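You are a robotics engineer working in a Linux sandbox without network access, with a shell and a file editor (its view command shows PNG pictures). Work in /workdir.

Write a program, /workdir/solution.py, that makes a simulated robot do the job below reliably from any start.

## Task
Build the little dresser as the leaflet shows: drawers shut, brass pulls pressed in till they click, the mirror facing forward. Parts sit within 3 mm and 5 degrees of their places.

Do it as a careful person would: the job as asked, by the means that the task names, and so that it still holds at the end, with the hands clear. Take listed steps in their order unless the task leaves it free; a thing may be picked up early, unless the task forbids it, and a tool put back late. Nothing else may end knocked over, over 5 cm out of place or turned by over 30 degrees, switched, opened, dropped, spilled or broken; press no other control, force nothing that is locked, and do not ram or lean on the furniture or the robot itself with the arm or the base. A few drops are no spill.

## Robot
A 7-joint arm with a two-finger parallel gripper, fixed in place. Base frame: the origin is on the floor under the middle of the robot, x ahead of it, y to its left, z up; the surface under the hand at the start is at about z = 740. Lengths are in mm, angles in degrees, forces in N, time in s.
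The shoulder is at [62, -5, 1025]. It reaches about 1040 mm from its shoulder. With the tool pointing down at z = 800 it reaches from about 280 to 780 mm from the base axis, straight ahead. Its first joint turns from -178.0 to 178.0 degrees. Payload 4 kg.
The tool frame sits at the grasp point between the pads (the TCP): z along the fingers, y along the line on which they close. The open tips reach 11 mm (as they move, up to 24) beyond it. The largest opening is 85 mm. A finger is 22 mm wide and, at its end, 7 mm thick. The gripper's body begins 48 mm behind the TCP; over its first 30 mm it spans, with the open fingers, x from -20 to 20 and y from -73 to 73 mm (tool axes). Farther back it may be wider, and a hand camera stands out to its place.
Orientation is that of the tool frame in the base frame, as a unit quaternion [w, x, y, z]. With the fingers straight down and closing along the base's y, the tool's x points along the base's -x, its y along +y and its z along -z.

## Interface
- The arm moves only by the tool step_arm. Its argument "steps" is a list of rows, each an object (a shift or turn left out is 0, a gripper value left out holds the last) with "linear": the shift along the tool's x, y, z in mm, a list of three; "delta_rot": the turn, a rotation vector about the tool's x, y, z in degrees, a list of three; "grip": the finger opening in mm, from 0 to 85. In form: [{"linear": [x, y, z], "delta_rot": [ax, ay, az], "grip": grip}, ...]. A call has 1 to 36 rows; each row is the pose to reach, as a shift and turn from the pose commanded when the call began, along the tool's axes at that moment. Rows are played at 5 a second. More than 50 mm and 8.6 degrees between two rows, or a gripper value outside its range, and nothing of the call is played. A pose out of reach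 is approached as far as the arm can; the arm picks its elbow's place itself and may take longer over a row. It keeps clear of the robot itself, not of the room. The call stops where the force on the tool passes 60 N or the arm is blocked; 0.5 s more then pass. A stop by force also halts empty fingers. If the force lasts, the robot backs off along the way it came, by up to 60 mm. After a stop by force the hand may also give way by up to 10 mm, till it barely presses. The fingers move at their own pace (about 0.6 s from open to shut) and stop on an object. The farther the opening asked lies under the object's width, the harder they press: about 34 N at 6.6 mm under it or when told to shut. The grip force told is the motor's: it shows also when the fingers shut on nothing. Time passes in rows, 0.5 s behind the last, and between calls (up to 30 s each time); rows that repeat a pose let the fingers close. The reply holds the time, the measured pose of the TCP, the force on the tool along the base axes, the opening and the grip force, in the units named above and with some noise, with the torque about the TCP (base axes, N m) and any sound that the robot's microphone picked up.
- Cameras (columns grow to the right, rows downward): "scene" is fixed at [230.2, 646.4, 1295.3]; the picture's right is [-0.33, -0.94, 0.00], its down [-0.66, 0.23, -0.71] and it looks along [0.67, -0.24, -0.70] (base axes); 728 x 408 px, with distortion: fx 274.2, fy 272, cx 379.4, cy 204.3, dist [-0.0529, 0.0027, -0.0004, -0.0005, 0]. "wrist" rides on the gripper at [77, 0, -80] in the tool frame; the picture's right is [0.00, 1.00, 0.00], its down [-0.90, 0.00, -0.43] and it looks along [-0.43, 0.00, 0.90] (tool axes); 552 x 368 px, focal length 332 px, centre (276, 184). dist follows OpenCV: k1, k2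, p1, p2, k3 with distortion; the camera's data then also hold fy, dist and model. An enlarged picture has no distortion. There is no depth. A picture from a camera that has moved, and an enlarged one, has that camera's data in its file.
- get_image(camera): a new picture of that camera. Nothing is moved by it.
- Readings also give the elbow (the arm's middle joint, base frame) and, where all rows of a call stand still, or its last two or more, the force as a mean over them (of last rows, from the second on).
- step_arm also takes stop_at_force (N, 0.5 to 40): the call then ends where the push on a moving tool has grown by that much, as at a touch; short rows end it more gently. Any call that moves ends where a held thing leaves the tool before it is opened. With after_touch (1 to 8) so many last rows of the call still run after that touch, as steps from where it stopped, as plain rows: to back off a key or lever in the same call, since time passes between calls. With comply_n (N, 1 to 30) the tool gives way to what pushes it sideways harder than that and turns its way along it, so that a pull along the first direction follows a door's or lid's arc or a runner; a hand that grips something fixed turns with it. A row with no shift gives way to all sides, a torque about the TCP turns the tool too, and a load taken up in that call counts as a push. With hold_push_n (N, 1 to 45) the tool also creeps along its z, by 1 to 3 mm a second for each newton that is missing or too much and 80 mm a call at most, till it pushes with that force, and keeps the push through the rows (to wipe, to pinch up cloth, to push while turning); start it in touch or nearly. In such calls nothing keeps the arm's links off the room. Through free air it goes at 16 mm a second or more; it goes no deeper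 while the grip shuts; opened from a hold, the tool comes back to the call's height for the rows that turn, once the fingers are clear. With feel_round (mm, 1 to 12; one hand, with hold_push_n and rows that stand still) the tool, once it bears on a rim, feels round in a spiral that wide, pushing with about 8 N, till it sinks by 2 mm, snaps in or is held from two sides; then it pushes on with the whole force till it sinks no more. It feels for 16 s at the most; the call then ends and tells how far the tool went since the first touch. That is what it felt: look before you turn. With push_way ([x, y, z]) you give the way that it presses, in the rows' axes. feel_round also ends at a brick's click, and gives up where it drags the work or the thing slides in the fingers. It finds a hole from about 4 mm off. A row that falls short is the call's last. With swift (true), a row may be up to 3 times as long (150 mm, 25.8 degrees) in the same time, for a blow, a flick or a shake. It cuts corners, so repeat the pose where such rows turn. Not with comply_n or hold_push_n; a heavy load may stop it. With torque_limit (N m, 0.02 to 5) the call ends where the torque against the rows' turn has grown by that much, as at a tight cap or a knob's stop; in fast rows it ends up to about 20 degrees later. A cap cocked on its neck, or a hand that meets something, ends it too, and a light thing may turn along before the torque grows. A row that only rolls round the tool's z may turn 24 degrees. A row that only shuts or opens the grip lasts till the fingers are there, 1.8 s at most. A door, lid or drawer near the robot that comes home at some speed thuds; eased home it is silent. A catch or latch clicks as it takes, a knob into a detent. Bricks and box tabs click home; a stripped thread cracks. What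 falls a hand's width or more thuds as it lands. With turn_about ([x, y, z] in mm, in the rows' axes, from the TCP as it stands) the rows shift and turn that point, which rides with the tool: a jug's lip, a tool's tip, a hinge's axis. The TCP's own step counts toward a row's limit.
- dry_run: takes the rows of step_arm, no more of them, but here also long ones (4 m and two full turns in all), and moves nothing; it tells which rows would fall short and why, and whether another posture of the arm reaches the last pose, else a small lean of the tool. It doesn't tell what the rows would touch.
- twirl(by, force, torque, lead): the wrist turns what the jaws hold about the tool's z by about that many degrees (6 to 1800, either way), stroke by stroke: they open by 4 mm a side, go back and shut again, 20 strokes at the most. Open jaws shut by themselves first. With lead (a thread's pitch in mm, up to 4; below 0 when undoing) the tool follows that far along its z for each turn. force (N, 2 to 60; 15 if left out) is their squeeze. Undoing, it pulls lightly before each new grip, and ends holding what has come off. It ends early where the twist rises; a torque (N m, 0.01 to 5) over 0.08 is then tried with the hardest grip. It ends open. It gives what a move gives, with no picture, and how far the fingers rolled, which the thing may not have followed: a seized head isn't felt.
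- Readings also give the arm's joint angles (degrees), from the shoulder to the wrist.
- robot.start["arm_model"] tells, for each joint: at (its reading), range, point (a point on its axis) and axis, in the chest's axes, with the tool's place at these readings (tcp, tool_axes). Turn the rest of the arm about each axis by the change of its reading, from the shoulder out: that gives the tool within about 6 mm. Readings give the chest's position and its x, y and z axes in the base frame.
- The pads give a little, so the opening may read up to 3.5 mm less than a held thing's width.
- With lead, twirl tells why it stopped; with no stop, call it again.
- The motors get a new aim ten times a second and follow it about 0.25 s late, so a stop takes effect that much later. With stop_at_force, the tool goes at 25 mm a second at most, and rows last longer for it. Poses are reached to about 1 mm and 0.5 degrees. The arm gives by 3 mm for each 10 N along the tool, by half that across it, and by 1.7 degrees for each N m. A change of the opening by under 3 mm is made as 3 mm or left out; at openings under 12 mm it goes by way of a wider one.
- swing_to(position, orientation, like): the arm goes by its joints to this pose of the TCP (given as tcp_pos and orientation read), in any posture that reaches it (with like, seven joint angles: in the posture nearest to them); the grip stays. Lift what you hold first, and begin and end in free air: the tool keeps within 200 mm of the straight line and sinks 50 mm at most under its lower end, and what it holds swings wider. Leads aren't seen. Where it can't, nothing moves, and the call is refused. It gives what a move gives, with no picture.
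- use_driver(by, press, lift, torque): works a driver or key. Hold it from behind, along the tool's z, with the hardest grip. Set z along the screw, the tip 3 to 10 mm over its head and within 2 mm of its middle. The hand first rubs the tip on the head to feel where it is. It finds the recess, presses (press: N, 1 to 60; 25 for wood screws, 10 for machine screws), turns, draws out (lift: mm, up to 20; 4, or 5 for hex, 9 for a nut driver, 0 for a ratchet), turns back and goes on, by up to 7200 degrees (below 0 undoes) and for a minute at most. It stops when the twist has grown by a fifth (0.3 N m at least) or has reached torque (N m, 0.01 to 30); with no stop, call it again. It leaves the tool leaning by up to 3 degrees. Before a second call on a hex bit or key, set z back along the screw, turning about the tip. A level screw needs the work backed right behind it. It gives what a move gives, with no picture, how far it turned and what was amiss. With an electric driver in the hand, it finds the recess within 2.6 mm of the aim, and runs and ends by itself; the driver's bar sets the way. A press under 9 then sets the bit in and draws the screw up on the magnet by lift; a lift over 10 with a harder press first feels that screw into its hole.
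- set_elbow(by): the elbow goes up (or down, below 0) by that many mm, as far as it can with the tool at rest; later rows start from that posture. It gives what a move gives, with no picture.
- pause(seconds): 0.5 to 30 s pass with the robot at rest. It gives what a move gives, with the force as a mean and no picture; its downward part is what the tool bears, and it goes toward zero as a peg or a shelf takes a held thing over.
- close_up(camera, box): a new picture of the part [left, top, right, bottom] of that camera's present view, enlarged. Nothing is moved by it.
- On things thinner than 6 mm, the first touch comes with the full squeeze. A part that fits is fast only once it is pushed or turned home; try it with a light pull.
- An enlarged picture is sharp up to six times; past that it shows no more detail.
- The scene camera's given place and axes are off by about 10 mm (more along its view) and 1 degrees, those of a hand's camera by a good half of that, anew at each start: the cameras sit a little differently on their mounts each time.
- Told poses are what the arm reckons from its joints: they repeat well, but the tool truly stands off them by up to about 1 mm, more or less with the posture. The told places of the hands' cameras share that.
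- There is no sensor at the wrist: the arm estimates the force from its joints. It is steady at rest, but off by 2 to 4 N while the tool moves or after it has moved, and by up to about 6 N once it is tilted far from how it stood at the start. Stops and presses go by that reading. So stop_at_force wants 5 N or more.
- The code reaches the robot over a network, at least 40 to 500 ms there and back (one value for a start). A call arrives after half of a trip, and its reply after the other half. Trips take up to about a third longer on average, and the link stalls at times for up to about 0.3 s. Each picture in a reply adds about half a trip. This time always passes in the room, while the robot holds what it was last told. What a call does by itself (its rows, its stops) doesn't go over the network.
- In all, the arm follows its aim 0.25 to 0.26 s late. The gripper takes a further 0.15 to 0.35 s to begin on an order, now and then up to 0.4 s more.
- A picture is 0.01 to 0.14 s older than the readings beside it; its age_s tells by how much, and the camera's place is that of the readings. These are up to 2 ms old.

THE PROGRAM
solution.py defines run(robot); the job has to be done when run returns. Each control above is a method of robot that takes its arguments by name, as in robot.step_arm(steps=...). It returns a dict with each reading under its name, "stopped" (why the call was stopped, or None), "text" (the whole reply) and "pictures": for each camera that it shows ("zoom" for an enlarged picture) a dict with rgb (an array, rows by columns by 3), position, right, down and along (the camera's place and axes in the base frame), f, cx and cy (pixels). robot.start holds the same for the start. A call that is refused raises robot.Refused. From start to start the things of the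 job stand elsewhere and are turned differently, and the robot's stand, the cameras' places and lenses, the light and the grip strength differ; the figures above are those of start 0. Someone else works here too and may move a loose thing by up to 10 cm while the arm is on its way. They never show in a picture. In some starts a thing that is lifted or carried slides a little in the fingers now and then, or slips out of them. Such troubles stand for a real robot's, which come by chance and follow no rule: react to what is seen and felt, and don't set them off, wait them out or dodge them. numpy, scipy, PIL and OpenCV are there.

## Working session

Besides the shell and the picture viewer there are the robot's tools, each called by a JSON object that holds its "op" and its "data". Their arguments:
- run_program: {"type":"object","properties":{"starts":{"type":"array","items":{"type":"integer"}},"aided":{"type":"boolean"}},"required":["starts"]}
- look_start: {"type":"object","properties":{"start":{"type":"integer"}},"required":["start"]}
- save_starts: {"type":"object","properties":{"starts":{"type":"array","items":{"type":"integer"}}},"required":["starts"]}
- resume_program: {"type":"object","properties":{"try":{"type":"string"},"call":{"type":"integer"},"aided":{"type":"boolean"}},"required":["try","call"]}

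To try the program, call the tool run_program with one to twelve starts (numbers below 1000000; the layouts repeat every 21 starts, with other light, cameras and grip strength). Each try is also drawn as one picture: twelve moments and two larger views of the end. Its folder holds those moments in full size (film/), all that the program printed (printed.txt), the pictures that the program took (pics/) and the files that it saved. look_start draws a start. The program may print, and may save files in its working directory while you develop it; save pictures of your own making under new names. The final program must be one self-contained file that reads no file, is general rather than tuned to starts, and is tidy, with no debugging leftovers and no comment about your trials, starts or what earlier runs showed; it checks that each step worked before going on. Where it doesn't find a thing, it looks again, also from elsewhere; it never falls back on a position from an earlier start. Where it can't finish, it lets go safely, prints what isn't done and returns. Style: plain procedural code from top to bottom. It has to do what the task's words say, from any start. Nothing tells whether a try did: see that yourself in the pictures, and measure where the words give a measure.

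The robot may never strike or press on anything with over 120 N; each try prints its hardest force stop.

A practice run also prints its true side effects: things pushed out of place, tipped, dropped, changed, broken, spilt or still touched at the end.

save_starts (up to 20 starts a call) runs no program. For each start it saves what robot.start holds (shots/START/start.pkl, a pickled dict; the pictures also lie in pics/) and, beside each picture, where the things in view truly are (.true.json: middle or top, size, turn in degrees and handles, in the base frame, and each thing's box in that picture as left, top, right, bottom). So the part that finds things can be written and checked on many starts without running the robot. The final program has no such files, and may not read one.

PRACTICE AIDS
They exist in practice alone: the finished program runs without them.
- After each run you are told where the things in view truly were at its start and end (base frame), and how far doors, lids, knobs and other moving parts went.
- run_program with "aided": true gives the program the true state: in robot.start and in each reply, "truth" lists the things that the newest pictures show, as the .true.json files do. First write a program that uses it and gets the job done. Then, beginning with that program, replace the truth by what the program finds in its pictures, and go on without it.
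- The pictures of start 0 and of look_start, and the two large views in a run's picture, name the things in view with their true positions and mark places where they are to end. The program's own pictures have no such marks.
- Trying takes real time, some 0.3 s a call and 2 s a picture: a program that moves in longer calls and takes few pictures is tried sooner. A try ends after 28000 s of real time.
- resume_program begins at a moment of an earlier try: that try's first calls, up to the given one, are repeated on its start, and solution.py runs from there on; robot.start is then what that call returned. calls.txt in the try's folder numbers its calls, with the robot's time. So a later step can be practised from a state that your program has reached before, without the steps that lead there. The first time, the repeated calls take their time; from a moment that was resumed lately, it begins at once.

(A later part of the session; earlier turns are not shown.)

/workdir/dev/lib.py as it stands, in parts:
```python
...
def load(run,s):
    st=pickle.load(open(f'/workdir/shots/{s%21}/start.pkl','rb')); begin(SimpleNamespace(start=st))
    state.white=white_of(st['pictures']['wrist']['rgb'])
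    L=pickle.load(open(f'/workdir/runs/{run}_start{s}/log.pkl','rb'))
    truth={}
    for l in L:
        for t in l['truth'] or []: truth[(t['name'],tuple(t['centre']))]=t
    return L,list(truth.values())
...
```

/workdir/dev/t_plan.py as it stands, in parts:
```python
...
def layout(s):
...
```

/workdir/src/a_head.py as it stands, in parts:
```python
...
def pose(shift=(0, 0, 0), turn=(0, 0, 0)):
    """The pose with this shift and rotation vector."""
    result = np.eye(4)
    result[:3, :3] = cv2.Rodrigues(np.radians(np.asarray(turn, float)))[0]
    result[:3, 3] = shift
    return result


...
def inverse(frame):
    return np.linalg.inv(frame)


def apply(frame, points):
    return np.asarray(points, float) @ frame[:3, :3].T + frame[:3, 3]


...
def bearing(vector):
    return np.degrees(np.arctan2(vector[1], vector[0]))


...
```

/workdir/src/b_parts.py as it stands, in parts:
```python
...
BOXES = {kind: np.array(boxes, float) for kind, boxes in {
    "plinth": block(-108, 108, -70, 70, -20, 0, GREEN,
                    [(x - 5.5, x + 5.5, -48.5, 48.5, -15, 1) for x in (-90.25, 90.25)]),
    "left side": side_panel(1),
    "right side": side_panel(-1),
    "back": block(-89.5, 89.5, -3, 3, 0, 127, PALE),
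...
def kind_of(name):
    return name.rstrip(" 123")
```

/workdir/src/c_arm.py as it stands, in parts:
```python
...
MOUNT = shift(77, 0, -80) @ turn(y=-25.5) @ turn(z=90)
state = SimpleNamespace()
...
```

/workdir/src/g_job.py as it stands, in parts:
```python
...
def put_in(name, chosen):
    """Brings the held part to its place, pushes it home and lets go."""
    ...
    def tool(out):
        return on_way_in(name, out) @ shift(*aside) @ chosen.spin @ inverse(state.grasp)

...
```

```bash
cd /workdir && cat src/g_job.py; cat dev/wrap.py dev/mk.py dev/ed.py dev/tr.sh
```

```text
# ---------------------------------------------------------------- handling the parts

def zoom_on(view, points, margin=15):
    """An enlarged view of these points."""
    pixels = pixels_of(view, points)
    size = np.array(view.free.shape[::-1], float)
    low, high = np.clip(pixels.min(0) - margin, 0, size), np.clip(pixels.max(0) + margin, 0, size)
    half = size * np.clip(((high - low) / size).max(), 0.25, 0.6) / 2
    middle = np.clip((low + high) / 2, half, size - half)
    return look(box=list(np.r_[middle - half, middle + half]))


def corners_of(name, frame):
    boxes = BOXES[kind_of(name)]
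    return apply(frame, list(product(*zip(boxes[:, 0:6:2].min(0), boxes[:, 1:6:2].max(0)))))


def go_to(goal, *later):
    if not travel(goal, *later):
        raise Trouble("no clear way for the arm")


def creep(goal, force, pace=2.0):
    """Moves straight and slowly till the tool is there or meets this force; tells what is left."""
    slide(goal, pace, stop_at_force=force)
    return apart(measured(), goal)[0]


def sight_stock(name):
    """Measures a waiting part from above it; tells whether it is still about where it was."""
    stand = stand_of(name)
    views = [look()]
    if not refine(stand, views):
        return False
    if stand != name:
        views.append(zoom_on(views[0], corners_of(name, state.poses[name])))
        spread = {"back": (3, 0.7, 0.3, 3, 0.1, 0.4), "mirror": (3, 0.7, 0.3, 2, 0.1, 0.4),
                  "pull": (0.3, 0.5, 0.2, 0.1, 0.1, 0.5)}.get(kind_of(name), (0.6, 2, 0.3, 0.2, 1, 0.4))
        note(name, fit(name, state.poses[name], views, spread)[0])
    return True


def squeeze(name):
    """Shuts the fingers on a part, and notes how it then sits between them."""
    if abs(grip(0) - HANDLING[kind_of(name)].width + 1) > 3:
        raise Trouble(f"the fingers stand {state.reply['gripper_width']} mm apart on the {name}")
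    grasp = inverse(measured()) @ upright(state.poses[name])
    move_to_stand(name, None, state.poses[name])
    state.held, state.grasp = name, grasp


def centred(grasp, hold):
    """The grasp nearest to this one in which the part lies flat between the pads, as in the hold."""
    miss = offset(np.eye(4), grasp @ hold)
    return pose((miss[0], state.pad_middle, miss[2]), miss[3:] * (0, 1, 0)) @ inverse(hold)


def take(name):
    """Takes up the part that is to go in next; tells the plan for it."""
    how = HANDLING[kind_of(name)]
    grip(60)
    for _ in range(4):
        chosen = choose_part(name)
        if chosen.merit < -90:
            raise Trouble(f"no way to bring the {name} to its place")
        tools = picking(name, upright(state.poses[name]), chosen.first)
        go_to(*tools)
        if not sight_stock(name):
            find_again(stand_of(name))
        elif apart(tools[1], upright(state.poses[name]) @ chosen.first)[0] < 6:
            break
    else:
        raise Trouble(f"the {name} does not stay put")
    above, on, lifted = picking(name, upright(state.poses[name]), chosen.first)
    grip(how.opening)
    if creep(on, 8, pace=4) > 2.5:
        slide(above)
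        raise Trouble(f"the fingers were stopped on their way to the {name}")
    squeeze(name)
    state.grasp = state.taken = centred(state.grasp, chosen.first)
    if creep(shift(z=how.lift + 20) @ state.aim, 25, pace=4) > 3:
        raise Trouble(f"the {name} does not come free")
    return chosen


def let_go(name, stand):
    """Opens the fingers and draws the hand back."""
    frame = measured() @ state.grasp
    grip(HANDLING[kind_of(name)].opening)
    state.held = None
    move_to_stand(name, stand, frame)
    creep(state.aim @ shift(z=-HOVER), 12, pace=5)


def resting_places(name):
    """Where a part may be set down for a new hold."""
    if name == "mirror":
        return [upright(state.poses["rack"]) @ pose((x, 0, 6), (0, 0, yaw))
                for x in (96, 32) for yaw in (90, -90)]
    return [shift(*spot[:2], state.table + 8) @ turn(z=yaw)
            for spot in state.vacated for yaw in range(0, 360, 30)]


def change_hold(name, chosen):
    """Sets the part down, turns the loosened fingers about it, and takes it up again."""
    how = HANDLING[kind_of(name)]
    others = obstacles(without=["table"])

    def tools_at(frame):
        return [*picking(name, frame, inverse(state.grasp))[:0:-1], *picking(name, frame, chosen.hold)[1:]]

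    def merit(frame):
        return merit_of(name, tools_at(frame), others) - np.abs(
            posture(*tools_at(frame))[0] - state.reply["joint angles"]).max() / 100

    frame = max(resting_places(name), key=merit)
    lifted, down = tools_at(frame)[:2]
    go_to(*tools_at(frame))
    look()
    slide(shift(z=how.lift + 3) @ down, 5)
    if creep(shift(z=-2) @ down, 6, pace=1) > 4.5:
        slide(lifted)
        raise Trouble(f"the {name} could not be set down")
    slide(shift(z=0.7) @ state.aim)
    frame = shift(z=frame[2, 3] - (state.aim @ state.grasp)[2, 3]) @ state.aim @ state.grasp
    grip(how.width + 4)
    look()
    slide(frame @ chosen.hold, 2)
    look()
    note(name, frame)
    squeeze(name)
    state.grasp = state.taken = centred(state.grasp, chosen.hold)
    slide(shift(z=how.lift + 20) @ state.aim, 5)


def sight_dresser(name, views):
    """Measures the dresser, and the parts that are to take this one in."""
    frame, share, _ = fit("plinth", state.poses["plinth"], views, (1.5, 1.5, 0.5, 0.15, 0.15, 0.7))
    if share < 0.45:
        return False
    note("plinth", frame)
    for host in hosts_of(name):
        if host != "plinth":
            note(host, fit(host, state.poses[host], views, LOOSENESS[kind_of(host)])[0])
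    return True


LOOSENESS = {"left side": (0.4, 0.4, 0.2, 0.1, 0.5, 0.3), "right side": (0.4, 0.4, 0.2, 0.1, 0.5, 0.3),
             "back": (0.5, 0.4, 0.3, 0.3, 0.1, 0.2), "drawer": (0.8, 0.6, 0.4, 0.2, 0.1, 0.3),
             "top": (0.5, 0.5, 0.3, 0.1, 0.1, 0.3), "pull": (0.3, 0.5, 0.3, 0.3, 0.3, 0.3),
             "post": (0.3, 0.3, 0.2, 1.5, 1.5, 1), "mirror": (1.5, 0.5, 0.3, 2, 0.2, 0.4)}


def sight_held(name, views, hold):
    """Measures how the part sits in the fingers."""
    tool = views[0].tool
    droop = 1.5 if kind_of(name) == "drawer" else 0.3
    frame, share, _ = fit(name, tool @ state.taken, views, (1.2, 0.7, 0.6, droop, 0.5, 0.3), pivot=tool)
    state.grasp = inverse(tool) @ frame
    state.poses[name] = frame
    return share


def still_out(name):
    """How far the held part still is from its place, along its way in."""
    middle = apply(inverse(place_of(name)) @ measured() @ state.grasp, (0, 0, 0))
    return middle @ HANDLING[kind_of(name)].way


def press_home(name, tool):
    """Pushes the held pull into its hole; tells whether it clicked."""
    state.sounds = ""
    creep(tool(-1), 8, pace=1.5)
    for out in range(-3, -12, -2):
        if "snap" in state.sounds or still_out(name) > 5 or np.linalg.norm(state.reply["wrist_force"]) > 14:
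            break
        slide(tool(out), 2)
    return "snap" in state.sounds


NUDGES = [(0, 0), (0, -1.5), (0, 1.5), (1.3, -0.7), (-1.3, -0.7), (1.3, 0.7), (-1.3, 0.7)]


def put_in(name, chosen):
    """Brings the held part to its place, pushes it home and lets go."""
    how = HANDLING[kind_of(name)]
    aside = np.zeros(3)

    def tool(out):
        return on_way_in(name, out) @ shift(*aside) @ chosen.spin @ inverse(state.grasp)

    go_to(*(tool(out) for out in (how.looks[0], how.looks[0] / 2, 0)))
    for out in how.looks:
        if out != how.looks[0] and creep(tool(out), 6, pace=3) > 2:
            raise Trouble(f"the {name} met something on its way in")
        views = [look()]
        if kind_of(name) != "pull":
            views.append(zoom_on(views[0], apply(state.poses[name], nearest_foot(name, views[0])), 60))
            sight_held(name, views, chosen.hold)
        if kind_of(name) not in BULKY and not sight_dresser(name, views):
            raise Trouble("the dresser is not where it was")
    for aside[how.way == 0] in NUDGES[:7]:
        slide(tool(how.looks[-1] - 2))
        if press_home(name, tool) if kind_of(name) == "pull" else creep(tool(-2), 8, pace=1.5) < 5:
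            look()
            return let_go(name, "plinth")
        slide(tool(how.looks[-1] - 2), 3)
        look()
    raise Trouble(f"the {name} does not go into its place")


def nearest_foot(name, view):
    """The lowest of the held part's edge points that the view shows."""
    points = EDGES[kind_of(name)][0]
    seen = apply(state.poses[name], points + EDGES[kind_of(name)][2])
    shown = (view.free[pixel_index(view, pixels_of(view, seen))]
             & (cast(camera_of(view)[:3, 3], seen, {name: state.poses[name]})[0] > 0.999))
    return points[shown][points[shown, 2] < points[shown, 2].min() + 10]


def check(name):
    """Looks whether a part that was let go sits in its place."""
    views = [look()]
    note(name, place_of(name))
    sight_dresser(name, views)
    frame, share, _ = fit(name, place_of(name), views, np.maximum(LOOSENESS[kind_of(name)], 0.7))
    note(name, frame)
    return share


def prepare():
    state.white = white_of(state.robot.start["pictures"]["wrist"]["rgb"])
    views = survey()
    calibrate()
    for name in LOOSE[1:]:
        if name in state.poses:
            refine(name, [best_view(middle_of(name, state.poses[name]), views)], (6, 6, 0.5, 0.1, 0.1, 1.5))
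    state.vacated = [middle_of(name, state.poses[name]) for name in LOOSE[1:5]]
    choose_front()


BULKY = ("drawer", "top")


def preview(name):
    """Measures the dresser from near the pose in which a bulky part will hide it."""
    above = place_of(name) @ shift(y=35 * (name != "top"), z=40 * (name != "top") + 60) @ choose_part(name).hold
    if not sight_dresser(name, views_from([shift(z=up) @ above for up in (30, 0, 60)], 1)):
        raise Trouble("the dresser is not where it was")


def build(name):
    if kind_of(name) in BULKY:
        preview(name)
    chosen = take(name)
    if chosen.first is not chosen.hold:
        change_hold(name, chosen)
    put_in(name, chosen)
    check(name)


def run(robot):
    begin(robot)
    prepare()
    for name in STEPS:
        build(name)


# ================================================================ development wrapper
import base64, pickle, sys, time, traceback, zlib, os
np.set_printoptions(precision=2, suppress=True, linewidth=200)
D = SimpleNamespace(calls=0, pending=[], n=0, truth={}, out=open("trace.txt", "w"), step="prep", t0=time.time())
def say(*a):
    print(*a, file=D.out, flush=True)
def dev_overlay(view, items):
    im = cv2.resize((255 * (view.rgb[:, :, ::-1] / 255.) ** .75).astype(np.uint8), None, fx=2, fy=2, interpolation=cv2.INTER_CUBIC)
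    for name, frame in items.items():
        l = edge_lines(name, items, view, 5)
        if not l or not len(l.seen): continue
        gap, w = nearest_edges(l, 1.5)
        tol = 2.2 * np.hypot(0.5, 0.25 * view.focus / l.seen[:, 2])
        for p, g, ww, b, t in zip(l.pixels, gap, w, l.border, tol):
            ok = abs(g) < t and ww > (.15 if b else .08)
            cv2.circle(im, tuple(np.rint(((p + .5) * 2 - .5) * 8).astype(int)), 10, ((0, 255, 0) if b else (255, 255, 0)) if ok else ((0, 0, 255) if b else (255, 0, 255)), -1, cv2.LINE_AA, 3)
    return im
def snapshot():
    return deepcopy({k: v for k, v in vars(state).items() if k not in ("robot", "reply")} | {"reply": {k: v for k, v in state.reply.items() if k not in ("pictures", "truth", "arm_model")}})
def flush():
    for tag, shot, view, before in D.pending:
        if D.step != "prep" and OVERLAYS:
            im = dev_overlay(view, {k: v for k, v in things_near(view.tool[:3, 3], 300).items() if k != "leaflet"})
            cv2.putText(im, tag, (5, 20), 0, 0.7, (0, 255, 255), 2)
            cv2.imwrite(f"o_{tag}.jpg", im)
        pickle.dump(dict(shot=shot, before=before, after=snapshot()), open(f"v_{tag}.pkl", "wb"))
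    D.pending = []
class Proxy:
    def __init__(self, robot):
        self.real, self.start, self.Refused = robot, robot.start, robot.Refused
    def __getattr__(self, name):
        def call(**kw):
            if name not in ("get_image", "close_up"): flush()
            try:
                r = getattr(self.real, name)(**kw)
            except self.Refused as e:
                say("   refused", name, str(e)[:200]); raise
            D.calls += 1
            if name in ("get_image", "close_up"):
                D.shot = dict(list(r["pictures"].values())[0], truth=r.get("truth")); D.truth = r.get("truth") or []
            else:
                extra = {k: v for k, v in r.items() if not k.startswith(("joints allow", "stopped in")) and k not in ("stopped", "text", "time", "tcp_pos", "orientation", "wrist_force", "ft_torque", "gripper_width", "grip_force", "joint angles", "mean force", "elbow", "pictures", "truth", "chest position", "chest axes")}
                last = kw["steps"][-1] if "steps" in kw else {}
                f = np.array(r["wrist_force"]); who = sys._getframe(1)
                while who.f_code.co_name in ("slide", "creep", "grip", "swing", "settle", "travel", "go_to"): who = who.f_back
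                loud = r["stopped"] or extra or np.abs(f).max() > 3.5
                if name == "step_arm" or loud:
                    say(("!" if loud else " ") + f"#{D.calls} {who.f_code.co_name}", name if not last else f"g{last['grip']}" if "grip" in last else np.round(last["linear"], 1), "at", r["tcp_pos"], "F", np.round(f).astype(int), "w", r["gripper_width"], (r["stopped"] or "").replace("the force on the tool changed by as much as was asked", "touch")[:60].split(";")[0], extra or "")
            return r
        return call
TRUE = {"plinth": "dresser plinth", "left side": "left dresser side", "right side": "right dresser side", "back": "back panel", "drawer": "little drawer", "top": "dresser top", "post": "mirror post", "mirror": "framed mirror", "pull": "brass pull", "rack": "panel rack", "post holder": "post holder", "pull holder": "knob holder", "leaflet": "dresser leaflet"}
def versus(name, frame):
    B = BOXES[kind_of(name)]; c = apply(frame, (B[:, 0:6:2].min(0) + B[:, 1:6:2].max(0)) / 2)
    ts = [t for t in D.truth if t["name"] == TRUE[kind_of(name)]]
    if not ts: return ""
    t = min(ts, key=lambda t: np.linalg.norm(c - t["centre"]))
    return "e " + " ".join(map(str, np.round([*((c - t['centre']) @ frame[:3, :3]), (bearing(frame[:3, 0]) - t['yaw'] + 90) % 180 - 90], 1))) + (f" tilt {t['tilt']}" if t['tilt'] % 90 else "")
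real_look, real_fit = look, fit
def look(box=None):
    view = real_look(box); D.n += 1
    tag = f"{D.calls:04d}_{D.step.replace(' ', '')}_{sys._getframe(1).f_code.co_name}"
    D.pending.append((tag, D.shot, view, snapshot()))
    return view
def fit(name, frame, views, spread, pivot=None, **kw):
    r = real_fit(name, frame, views, spread, pivot, **kw)
    who = sys._getframe(1).f_code.co_name
    if who != "find":
        p = frame if pivot is None else pivot
        say(f" v{D.calls} {name} {who[-6:]} {r[1]:.2f}/{sum(len(m[2]) for m in r[2])}", *np.round(offset(p, r[0] @ inverse(frame) @ p), 1), versus(name, r[0]))
    return r
real_build = build
class Halt(Exception): pass
def build(name):
    flush(); D.step = name
    if name == STOP_AT: raise Halt()
    pickle.dump((name, D.calls, snapshot()), open(f"s_{name.replace(' ', '')}.pkl", "wb"))
    say(f"== {name} from call {D.calls}, real {time.time() - D.t0:.0f} s")
    real_build(name)
    say("   placed", name, offset(state.poses["plinth"] @ PLACES[name], state.poses[name]))
real_prepare = prepare
def prepare():
    if not RESUME:
        real_prepare(); say("camera", offset(np.eye(4), state.camera_error))
real_run = run
def run(robot):
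    global STEPS, begin
    robot = Proxy(robot)
    try:
        if RESUME:
            name, D.calls, snap = pickle.loads(zlib.decompress(base64.b64decode(RESUME)))
            state.sounds = ""; state.pad_middle = -0.65; vars(state).update(snap); state.robot = robot
            if name is None:
                D.step = "x"; experiment()
            else:
                for step in STEPS[STEPS.index(name):]: build(step)
        else:
            real_run(robot)
    except Halt:
        pass
    except Exception as e:
        say(traceback.format_exc()); print("FAILED at", D.step, repr(e))
    flush(); print(f"calls {D.calls} real {time.time() - D.t0:.0f} s")
"""python3 dev/mk.py [resume=runs/X/s_name.pkl] [stop=name] [plain]"""
import sys,glob,base64,zlib,pickle
a=dict((x.split('=')+[''])[:2] for x in sys.argv[1:])
s=''.join(open(f).read().rstrip('\n')+'\n\n\n' for f in sorted(glob.glob('/workdir/src/*.py'))).rstrip('\n')+'\n'
if 'plain' not in a:
    r=None
    if 'resume' in a:
        b=open(a['resume'],'rb').read()
        if '/v_' in a['resume']:
            import numpy; v=pickle.loads(b); b=pickle.dumps((None,int(a['resume'].split('/v_')[1][:4]),v[a.get('when','before')]))
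        r=base64.b64encode(zlib.compress(b)).decode(); print('resume at call',pickle.loads(b)[1])
    s+=open('/workdir/dev/wrap.py').read()+f"RESUME = {r!r}\nSTOP_AT = {a.get('stop')!r}\nOVERLAYS = {'noov' not in a}\n"
    if 'extra' in a: s+=open(a['extra']).read()
open('/workdir/solution.py','w').write(s); compile(s,'s','exec'); print(len(s.splitlines()),'lines')
def sub(path, *pairs):
    path='/workdir/'+path; s=open(path).read()
    for a,b in zip(pairs[::2],pairs[1::2]):
        assert s.count(a)==1,(path,s.count(a),a)
        s=s.replace(a,b)
    open(path,'w').write(s)
def redef(path,name,text):
    import re
    path='/workdir/'+path; s=open(path).read()
    m=re.search(r'^def %s\(.*?(?=^\S|\Z)'%name,s,re.S|re.M); assert m,name
    m2=re.compile(r'^(?=\S)',re.M).search(s,m.start()+1); end=m2.start() if m2 else len(s)
    open(path,'w').write(s[:m.start()]+(text.strip('\n')+'\n\n\n' if text else '')+s[end:])
#!/bin/bash
# tr.sh run step-regex [n lines]
sed -n "/== $2/,\$p" /workdir/runs/$1/trace.txt | grep -v -E "^  File|^    [a-z~^]|Traceback|^ +[~^]+$|^ #[0-9]+ (take|squeeze|let_go|change_hold)|^$" | head -${3:-30} | cut -c1-140 | sed 's/stopped in row/row/'
```

View /workdir/start0/pics/000_scene.png

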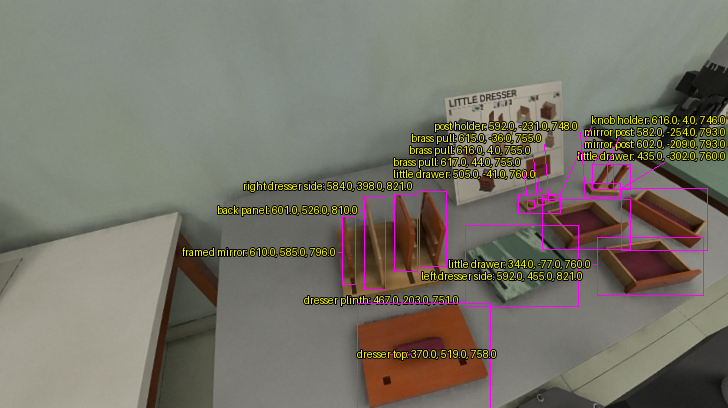

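```bash
cd /workdir && ls runs | tail -30; ls runs/019_start27 | head -80; ls pics; cat dev/lib.py dev/t_p.py dev/t1.py dev/t_plan.py; nproc; free -g; df -h /workdir
```

```text
010_start13
010_start16
010_start2
010_start4
010_start5
010_start8
011_start13
011_start16
011_start5
012_start0
012_start5
013_start0
013_start5
014_start5
015_start5
016_start0
017_start5
018_start5
019_start1
019_start2
019_start27
019_start28
019_start29
019_start3
019_start30
019_start4
019_start52
019_start53
019_start54
019_start55
calls.txt
film
film.png
o_0077_rightside_sight_stock.jpg
o_0078_rightside_zoom_on.jpg
pics
printed.txt
s_rightside.pkl
solution.py
trace.txt
v_0004_prep_views_from.pkl
v_0007_prep_views_from.pkl
v_0010_prep_views_from.pkl
v_0014_prep_views_from.pkl
v_0018_prep_views_from.pkl
v_0022_prep_views_from.pkl
v_0025_prep_views_from.pkl
v_0028_prep_views_from.pkl
v_0031_prep_views_from.pkl
v_0034_prep_views_from.pkl
v_0039_prep_views_from.pkl
v_0042_prep_views_from.pkl
v_0045_prep_views_from.pkl
v_0049_prep_views_from.pkl
v_0054_prep_views_from.pkl
v_0057_prep_views_from.pkl
v_0060_prep_views_from.pkl
v_0063_prep_views_from.pkl
v_0066_prep_views_from.pkl
v_0069_prep_views_from.pkl
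v_0072_prep_views_from.pkl
v_0077_rightside_sight_stock.pkl
v_0078_rightside_zoom_on.pkl
import pickle,time,sys,glob
for f in sorted(glob.glob('/workdir/src/*.py')): exec(compile(open(f).read(),f,'exec'))
np.set_printoptions(precision=2,suppress=True,linewidth=190)
PAL=np.array([(128,128,128),(0,200,0),(0,60,255),(120,200,240),(200,0,200),(0,255,255),(255,200,0)],np.float32)
def load(run,s):
    st=pickle.load(open(f'/workdir/shots/{s%21}/start.pkl','rb')); begin(SimpleNamespace(start=st))
    state.white=white_of(st['pictures']['wrist']['rgb'])
    L=pickle.load(open(f'/workdir/runs/{run}_start{s}/log.pkl','rb'))
    truth={}
    for l in L:
        for t in l['truth'] or []: truth[(t['name'],tuple(t['centre']))]=t
    return L,list(truth.values())
def overlay(view,items,sc=2):
    im=cv2.resize((255*(view.rgb[:,:,::-1]/255.)**.75).astype(np.uint8),None,fx=sc,fy=sc,interpolation=cv2.INTER_CUBIC)
    for name,frame in items:
        l=edge_lines(name,dict(items),view,5)
        if not l or not len(l.seen): continue
        gap,w=nearest_edges(l,1.5)
        for p,g,ww,b in zip(l.pixels,gap,w,l.border):
            ok=abs(g)<1.3 and ww>(.15 if b else .05)
            cv2.circle(im,tuple(np.rint(((p+.5)*sc-.5)*8).astype(int)),8,((0,255,0) if b else (255,255,0)) if ok else ((0,0,255) if b else (255,0,255)),-1,cv2.LINE_AA,3)
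    return im
def tile(ims,n,out='/workdir/dev/g1.png'):
    ims=list(ims)
    while len(ims)%n: ims.append(ims[0]*0)
    cv2.imwrite(out,np.vstack([np.hstack(ims[i:i+n]) for i in range(0,len(ims),n)]))
exec(open('/workdir/dev/lib.py').read())
def loadv(f,when='before'):
    v=pickle.load(open(f,'rb')); vars(state).update(v[when]); return view_of(v['shot']),v['shot'].get('truth') or []
if __name__=='__main__':
  for f in sorted(glob.glob('/workdir/runs/013_start5/v_02[678]*pull*')+glob.glob('/workdir/runs/014_start5/v_*')):
    if 'zoom' in f: continue
    v,T=loadv(f); P=shift(432,-27,762)@turn(z=25)
    tool=inverse(P)@v.tool
    out=f"{f[-26:-12]} tcp {tool[:3,3]} pred {(tool@state.taken)[:3,3]-(0,3,0)}"
    for n in ('brass pull','little drawer','dresser plinth'):
        ts=[t for t in T if t['name']==n]
        if ts:
            t=min(ts,key=lambda t:np.linalg.norm(t['centre']-v.tool[:3,3]+(0,0,30))); out+=f" | {apply(inverse(P),t['centre'])} t{t['tilt']} {t['foot_top_z']}"
    print(out)
exec(open('/workdir/dev/t_p.py').read().split("if __name__")[0])
def lds(run,step):
    name,c,snap=pickle.load(open(f'/workdir/runs/{run}/s_{step}.pkl','rb')); vars(state).update(snap); return name
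for run,step in (('019_start3','drawer1'),('019_start29','drawer1'),('019_start53','drawer1'),('019_start30','pull2')):
    name=lds(run,step); print(run,name)
    for src in [p for p in STEPS[STEPS.index(name):] if kind_of(p)==kind_of(name)]:
        p=plan(name,src); tools=placing(name,p.spin@p.hold)
        print('  ',src,round(p.merit,1),'lane',lane_merit(name,src),'ease',posture(*tools)[1],clearance(np.array(tools),hand_boxes(25),obstacles([src])),'pick',merit_of(name,picking(name,upright(state.poses[src]),p.first),obstacles([src])))
    if 'drawer' in name:
        fr=np.array([on_way_in(name,o) for o in np.linspace(0,110,12)])
        for n in state.poses:
            if n!='plinth' and n not in state.riders['plinth']:
                c=clearance(fr,BOXES['drawer'],solids(state.poses[n],BOXES[kind_of(n)])).min()
                if c<15: print('     near',n,round(c,1))
exec(open('/workdir/dev/lib.py').read())
import json
def layout(s):
    st=pickle.load(open(f'/workdir/shots/{s}/start.pkl','rb')); begin(SimpleNamespace(start=st)); state.unseen=0
    T={}
    for f in sorted(glob.glob(f'/workdir/shots/{s}/pics/*.true.json')):
        d=json.load(open(f))
        for t in (d if isinstance(d,list) else d.get('things',d)): T[(t['name'],tuple(t['centre']))]=t
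    k=0
    def put(name,t,yaw=0):
        B=BOXES[kind_of(name)]; c=(B[:,0:6:2].min(0)+B[:,1:6:2].max(0))/2
        return shift(*t['centre'])@turn(z=t['yaw']+yaw)@shift(*-c)
    for t in T.values():
        n=t['name']
        if n=='dresser plinth': note('plinth',put('plinth',t))
        if n=='little drawer': k+=1; note(f'drawer {k}',put('drawer',t))
        if n=='dresser top': note('top',put('top',t))
        if n=='right dresser side': note('rack',put('right side',t)@inverse(STOCK['rack']['right side']))
        if n=='post holder': note('post holder',put('post holder',t))
        if n=='knob holder': note('pull holder',put('pull holder',t))
    a=bearing(state.poses['plinth'][:3,3]-state.shoulder)
    if 'post holder' not in state.poses: note('post holder',shift(60,0,740)@turn(z=a-50)@shift(760,0,0)@turn(z=-90))
    if 'pull holder' not in state.poses: note('pull holder',shift(60,0,740)@turn(z=a-20)@shift(680,0,0)@turn(z=-90))
if __name__=='__main__':
  for s in map(int,sys.argv[1:]):
    layout(s); t=time.time()
    poses,riders=state.poses,state.riders
    for flip in (0,180):
        state.poses, state.riders = deepcopy((poses, riders))
        note("plinth", poses["plinth"] @ turn(z=flip))
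        P=state.poses['plinth']; out=[]
        for name in STEPS:
            p=choose_part(name); move_to_stand(name,'plinth',place_of(name)); m,h=p.merit,p.hold
            out.append(f"{name[0]}{name[-1]}{m:5.0f}({np.degrees(np.arcsin(h[2,0])):.0f}{'*' if p.first is not p.hold else ''})")
        print(s,f"r{np.linalg.norm((P[:3,3]-state.shoulder)[:2]):.0f} f{(bearing(-P[:3,1])-bearing(P[:3,3]-state.shoulder)+180)%360-180:4.0f}",' '.join(out))
  print(time.time()-t)
2
               total        used        free      shared  buff/cache   available
Mem:               3           0           3           0           0           3
Swap:              0           0           0
Filesystem      Size  Used Avail Use% Mounted on
/dev/vda        252G  2.8G   79G   4% /
```

```bash
cd /workdir && ls dev/*.png runs/001*/ runs/019_start27/film runs/019_start27/pics | head -120; cat runs/019_start27/printed.txt; tail -8 runs/019_start27/calls.txt; cat dev/t_leaf.py; python3 -c "
import json;print(json.dumps(json.load(open('/workdir/shots/0/pics/000_scene.true.json'))[:3] if 0 else json.load(open(__import__('glob').glob('/workdir/shots/0/pics/*scene*.true.json')[0])))[:2500])"
```

```text
dev/fit0.png
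dev/fit1.png
dev/fit2.png
dev/fit3.png
dev/fit4.png
dev/fit5.png
dev/fit6.png
dev/fitk0.png
dev/fitk1.png
dev/fitk2.png
dev/g1.png
dev/g2.png
dev/ov0.png
dev/ov1.png

runs/019_start27/film:
00_0s.png
01_14s.png
02_28s.png
03_41s.png
04_53s.png
05_95s.png
06_106s.png
07_119s.png
08_133s.png
09_154s.png
10_178s.png
11_193s.png

runs/019_start27/pics:
000_scene.json
000_scene.png
000_wrist.json
000_wrist.png
005_wrist.json
005_wrist.png
009_wrist.json
009_wrist.png
012_wrist.json
012_wrist.png
017_wrist.json
017_wrist.png
022_wrist.json
022_wrist.png
027_wrist.json
027_wrist.png
031_wrist.json
031_wrist.png
035_wrist.json
035_wrist.png
038_wrist.json
038_wrist.png
042_wrist.json
042_wrist.png
049_wrist.json
049_wrist.png
053_wrist.json
053_wrist.png
057_wrist.json
057_wrist.png
062_wrist.json
062_wrist.png
068_wrist.json
068_wrist.png
072_wrist.json
072_wrist.png
076_wrist.json
076_wrist.png
079_wrist.json
079_wrist.png
083_wrist.json
083_wrist.png
086_wrist.json
086_wrist.png
090_wrist.json
090_wrist.png
097_wrist.json
097_wrist.png
098_zoom.json
098_zoom.png
FAILED at right side Trouble('the arm was stopped on its way: the held thing left the tool; the commanded pose is now the measured one')
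calls 83 real 674 s
76 177.7 s pause
77 177.9 s get_image
78 178.5 s close_up
79 180.8 s step_arm
80 185.8 s step_arm
81 187.5 s step_arm
82 190.4 s step_arm
83 192.6 s swing_to
exec(open('dev/rect.py').read())
Lg=pickle.load(open('runs/011_start5/log.pkl','rb'))
print([t for l in Lg for t in l['truth'] if 'leaflet' in t['name']][0])
rows=[]
for i in (6,7):
    p=Lg[i]; p['cam']=cam_told(p)
    T=pose((835-96.5,-98,740),(0,0,-90))@pose(rv=(-26.8,0,0))
    rows.append(rectify(p,T,1,0,(-240,240),(-30,320),sc=1.9,grid=40))
sheet([rows],'dev/g1.png')
{"time_s": 0.0, "things": [{"name": "dresser plinth", "centre": [467.0, 203.0, 751.0], "size": [216.0, 140.0, 22.0], "yaw": 93.0, "tilt": 0, "foot_top_z": [740.0, 762.0], "box": [465, 225, 578, 306]}, {"name": "left dresser side", "centre": [592.0, 455.0, 821.0], "size": [17.0, 120.0, 149.0], "yaw": -99.0, "tilt": 0, "foot_top_z": [746.0, 895.0], "box": [394, 194, 417, 271]}, {"name": "right dresser side", "centre": [584.0, 398.0, 821.0], "size": [17.0, 120.0, 149.0], "yaw": -99.0, "tilt": 0, "foot_top_z": [746.0, 895.0], "box": [419, 191, 446, 266]}, {"name": "back panel", "centre": [601.0, 526.0, 810.0], "size": [179.0, 6.0, 127.0], "yaw": -9.0, "tilt": 4, "foot_top_z": [746.0, 874.0], "box": [364, 196, 385, 289]}, {"name": "little drawer", "centre": [344.0, -77.0, 760.0], "size": [188.0, 40.0, 112.0], "yaw": -102.0, "tilt": 90, "foot_top_z": [740.0, 780.0], "box": [597, 237, 703, 295]}, {"name": "little drawer", "centre": [505.0, -41.0, 760.0], "size": [188.0, 40.0, 112.0], "yaw": -95.0, "tilt": 90, "foot_top_z": [740.0, 780.0], "box": [542, 199, 630, 249]}, {"name": "little drawer", "centre": [435.0, -302.0, 760.0], "size": [188.0, 40.0, 112.0], "yaw": -168.0, "tilt": 90, "foot_top_z": [740.0, 780.0], "box": [621, 188, 707,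 250]}, {"name": "dresser top", "centre": [370.0, 519.0, 758.0], "size": [212.0, 138.0, 36.0], "yaw": 82.0, "tilt": 0, "foot_top_z": [740.0, 776.0], "box": [357, 303, 490, 409]}, {"name": "mirror post", "centre": [602.0, -209.0, 793.0], "size": [12.0, 15.0, 98.0], "yaw": -114.0, "tilt": 0, "foot_top_z": [744.0, 842.0], "box": [592, 164, 613, 189]}, {"name": "mirror post", "centre": [582.0, -254.0, 793.0], "size": [12.0, 15.0, 98.0], "yaw": -114.0, "tilt": 0, "foot_top_z": [744.0, 842.0], "box": [607, 164, 630, 189]}, {"name": "framed mirror", "centre": [610.0, 585.0, 796.0], "size": [158.0, 8.0, 100.0], "yaw": -9.0, "tilt": 0, "foot_top_z": [746.0, 846.0], "box": [342, 216, 355, 284]}, {"name": "brass pull", "centre": [617.0, 44.0, 755.0], "size": [16.0, 16.0, 22.0], "yaw": -91.0, "tilt": 90, "foot_top_z": [747.0, 763.0], "box": [527, 200, 534, 208]}, {"name": "brass pull", "centre": [616.0, 4.0, 755.0], "size": [16.0, 16.0, 22.0], "yaw": -91.0, "tilt": 90, "foot_top_z": [747.0, 763.0], "box": [537, 198, 545, 204]}, {"name": "brass pull", "centre": [615.0, -36.0, 755.0], "size": [16.0, 16.0, 22.0], "yaw": -91.0, "tilt": 90, "foot_top_z": [747.0, 763.0], "box": [548, 195, 555, 201]}, {"name": "post holder", "centre": [592.0, -231.0, 7ls: cannot access 'runs/001*/': No such file or directory
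```

View /workdir/runs/019_start27/film.png

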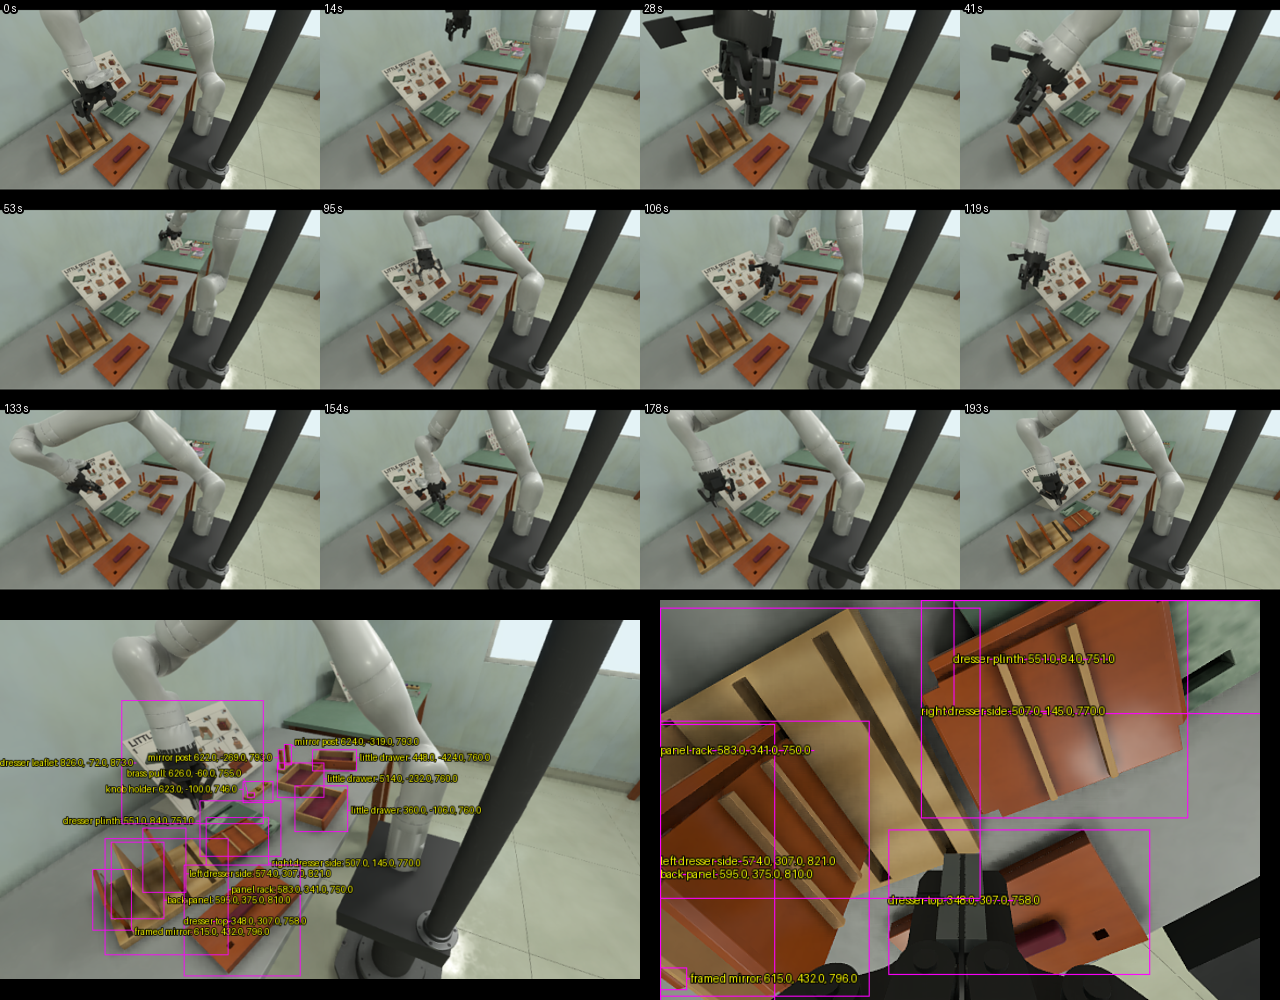

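```bash
cd /workdir && cat > dev/t2.py <<'EOF'
exec(open('/workdir/dev/t_p.py').read().split("if __name__")[0])
TRUE = {"plinth": "dresser plinth", "left side": "left dresser side", "right side": "right dresser side", "back": "back panel", "drawer": "little drawer", "top": "dresser top", "post": "mirror post", "mirror": "framed mirror", "pull": "brass pull", "rack": "panel rack", "post holder": "post holder", "pull holder": "knob holder", "leaflet": "dresser leaflet"}
for run in sorted(glob.glob('runs/019_start*')):
    out=[]; last=None
    for f in sorted(glob.glob(run+'/v_*put_in.pkl')):
        v=pickle.load(open(f,'rb')); vars(state).update(v['before']); name=state.held
        if not name or name==last: continue
        last=name
        sh=v['shot']; told=pose(sh['position']); told[:3,:3]=np.c_[sh['right'],sh['down'],sh['along']]; tool=told@inverse(MOUNT)
        frame=tool@state.taken
        B = BOXES[kind_of(name)]; c = apply(frame, (B[:, 0:6:2].min(0) + B[:, 1:6:2].max(0)) / 2)
        ts=[t for t in sh['truth']['things'] if t['name']==TRUE[kind_of(name)]] if isinstance(sh['truth'],dict) else [t for t in sh['truth'] if t['name']==TRUE[kind_of(name)]]
        if not ts: continue
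        t=min(ts,key=lambda t:np.linalg.norm(c-t['centre']))
        d=(t['centre']-c)@frame[:3,:3]
        out.append(f"{name[0]}{name[-1]}({d[0]:.0f},{d[1]:.0f},{d[2]:.0f};t{t['tilt']%90 if t['tilt']%90<45 else t['tilt']%90-90})")
    print(run[9:],' '.join(out))
EOF
python3 dev/t2.py; for r in 27 54 4; do grep -B3 "left the tool" runs/019_start$r/trace.txt | cut -c1-150 | head -5; done
```

```text
start1 re(0,-0,-2;t0) le(1,-1,0;t0) bk(1,-0,1;t0) d1(-0,-1,1;t0) d2(0,-0,0;t0) d3(-1,-1,0;t0) tp(-0,-1,-6;t0)
start2 re(-0,0,0;t0) le(0,0,1;t0) bk(-1,1,-15;t0)
start27 
start28 re(-1,0,-0;t0) le(0,-0,-1;t0) bk(0,1,1;t0)
start29 re(-0,1,1;t0) le(-1,-0,2;t0) bk(1,0,1;t0)
start3 re(0,-1,1;t0) le(0,0,0;t0) bk(1,1,1;t0)
start30 re(-0,0,1;t0) le(0,-1,-0;t0) bk(-4,-0,0;t0) d1(0,-1,0;t0) d2(-1,0,-4;t0) d3(0,-0,1;t0) tp(-1,-1,0;t0) p1(1,2,0;t0)
start4 re(1,0,1;t0) le(1,-0,-4;t0) bk(1,0,1;t0) d1(-0,-0,-0;t0) d2(-0,1,1;t0) d3(1,-1,0;t0) tp(0,-1,1;t0) p1(1,1,0;t0)
start52 re(-0,-1,2;t0) le(1,-1,1;t0) bk(-0,-1,1;t0)
start53 re(0,-1,-0;t0) le(-1,-0,0;t0) bk(-1,-0,0;t0)
start54 re(0,-1,-1;t0)
start55 re(-0,-1,1;t0) le(1,1,1;t0) bk(3,-1,1;t0) d1(-4,-0,-7;t-1)
 #80 take [-0.3  0.1 74.6] at [554.1, 250.3, 888.3] F [-1  0 -1] w 26.0  
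 #81 squeeze g0 at [554.0, 250.3, 888.4] F [-1  0 -1] w 9.9  
 #82 take [ -3.    0.  -33.9] at [553.5, 249.9, 922.6] F [-1  0 -3] w 9.9  
!#83 put_in swing_to at [536.5, 196.1, 931.4] F [-1  0 -1] w 0.0 the held thing left the tool 
--
 #96 take [ 2.   1.4 74.6] at [525.0, 298.5, 889.2] F [0 0 1] w 26.0  
 #97 squeeze g0 at [525.0, 298.4, 889.3] F [ 0 -1  1] w 10.0  
 #98 take [ -3.    0.  -33.9] at [525.1, 299.1, 923.6] F [-1 -1 -1] w 10.0  
!#99 put_in swing_to at [480.1, 270.7, 1003.9] F [-1  0  8] w 0.0 the held thing left the tool 
--
 #315 change_hold [13.4  0.3  2.2] at [651.3, 47.9, 767.2] F [ 0  0 -2] w 19.6  
 #317 squeeze g0 at [651.2, 47.8, 766.9] F [ 0  0 -2] w 16.0  
 #318 change_hold [-10.1  -0.1 -28.3] at [650.9, 48.0, 797.3] F [ 0  0 -3] w 16.0  
!#319 put_in swing_to at [648.5, 67.8, 818.2] F [ 1  3 -2] w 0.0 the held thing left the tool 
--
```

```bash
cd /workdir && ls shots | tr '\n' ' '; cat > dev/t2.py <<'EOF'
exec(open('/workdir/dev/t_plan.py').read().split("if __name__")[0])
for s in range(20):
    layout(s); P=state.poses['plinth']
    print(s, P[:2,3], 'yaw',round(bearing(P[:3,0])), 'bearing',round(bearing(P[:3,3])), 'front(-y) rel. to outward', round((bearing(-P[:3,1])-bearing(P[:3,3])+180)%360-180))
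EOF
python3 dev/t2.py; ls runs/018_start5/ | grep -v -E "^(v_|o_)"; cat runs/018_start5/printed.txt
```

```text
0 1 10 11 12 13 14 15 16 17 18 19 2 3 4 5 6 7 8 9 0 [467. 203.] yaw 93 bearing 23 front(-y) rel. to outward -20
1 [497.  19.] yaw -81 bearing 2 front(-y) rel. to outward -173
2 [303. 479.] yaw -136 bearing 58 front(-y) rel. to outward 76
3 [249. 360.] yaw -146 bearing 55 front(-y) rel. to outward 69
4 [284. 329.] yaw -86 bearing 49 front(-y) rel. to outward 135
5 [432. -27.] yaw 25 bearing -4 front(-y) rel. to outward -61
6 [551.  84.] yaw 172 bearing 9 front(-y) rel. to outward 73
7 [518. 188.] yaw 175 bearing 20 front(-y) rel. to outward 65
8 [566.  59.] yaw 176 bearing 6 front(-y) rel. to outward 80
9 [455. -28.] yaw -74 bearing -4 front(-y) rel. to outward -160
10 [283. 408.] yaw 40 bearing 55 front(-y) rel. to outward -105
11 [408. 158.] yaw 15 bearing 21 front(-y) rel. to outward -96
12 [359.  56.] yaw -167 bearing 9 front(-y) rel. to outward 94
13 [410. 447.] yaw 55 bearing 47 front(-y) rel. to outward -82
14 [508. 112.] yaw 18 bearing 12 front(-y) rel. to outward -84
15 [267. 384.] yaw 156 bearing 55 front(-y) rel. to outward 11
16 [530. -23.] yaw -115 bearing -2 front(-y) rel. to outward 157
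17 [358. 475.] yaw -21 bearing 53 front(-y) rel. to outward -164
18 [445. 129.] yaw -99 bearing 16 front(-y) rel. to outward 155
19 [340. 372.] yaw -70 bearing 48 front(-y) rel. to outward 152
calls.txt
film
film.png
pics
printed.txt
s_mirror.pkl
s_post1.pkl
s_post2.pkl
s_pull1.pkl
s_pull2.pkl
s_pull3.pkl
solution.py
trace.txt
calls 461 real 527 s
```

View /workdir/runs/018_start5/film.png

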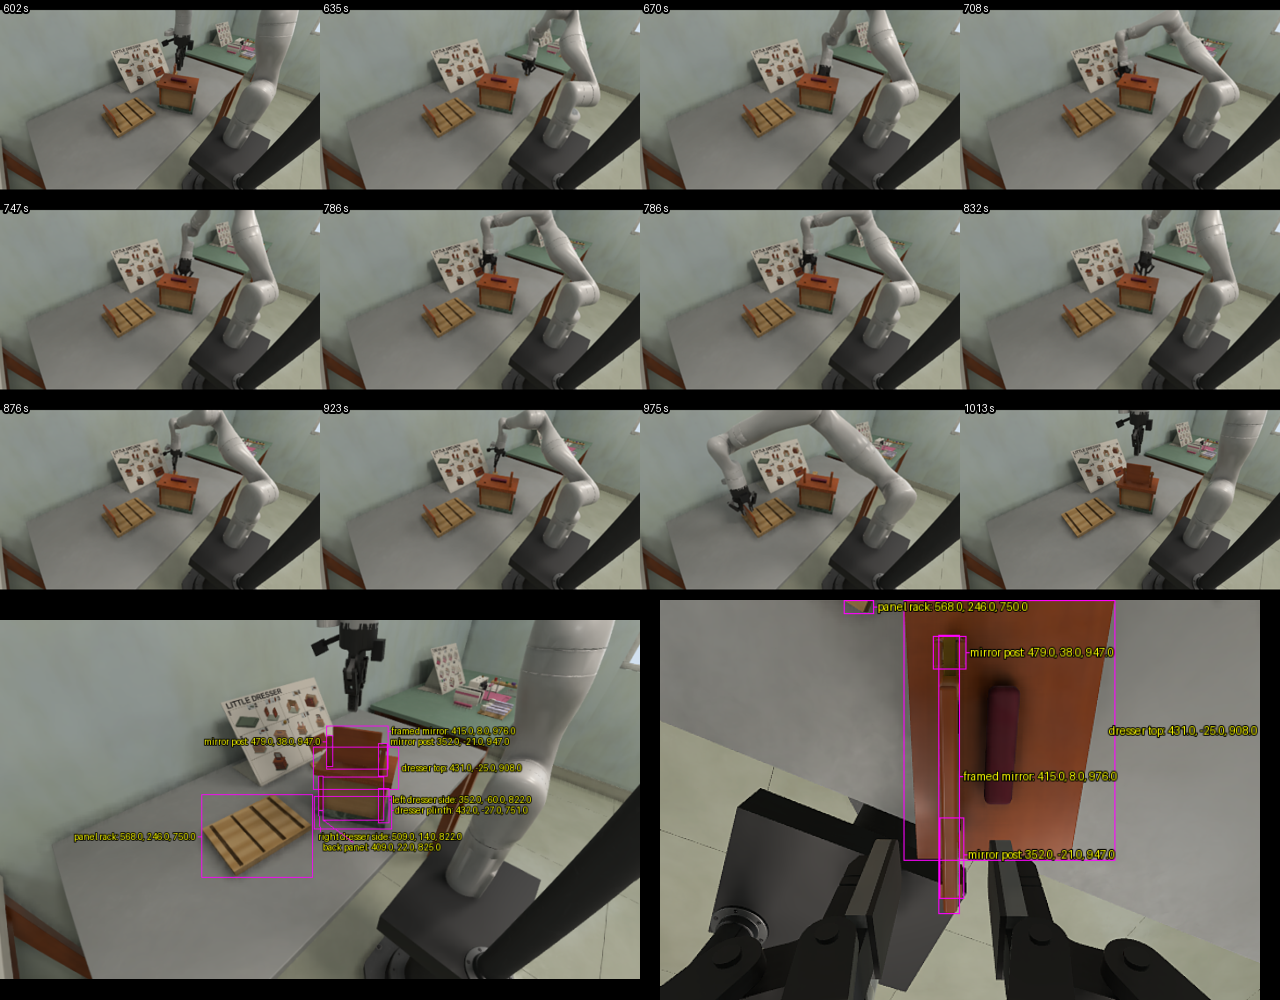

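```bash
cd /workdir && python3 dev/t_leaf.py >/dev/null; cp dev/g1.png dev/g2.png; python3 - <<'EOF'
import cv2,glob,numpy as np
fs=sorted(glob.glob('/workdir/runs/019_start4/pics/*wrist.png'))[11:22]
ims=[(255*(cv2.imread(f)/255.)**.7).astype(np.uint8) for f in fs[:8:1]]
ims=[ims[i] for i in (0,1,3,4,6,7)]
cv2.imwrite('/workdir/dev/g1.png',np.vstack([np.hstack(ims[:3]),np.hstack(ims[3:])]))
EOF
```

```text
(no output)
```

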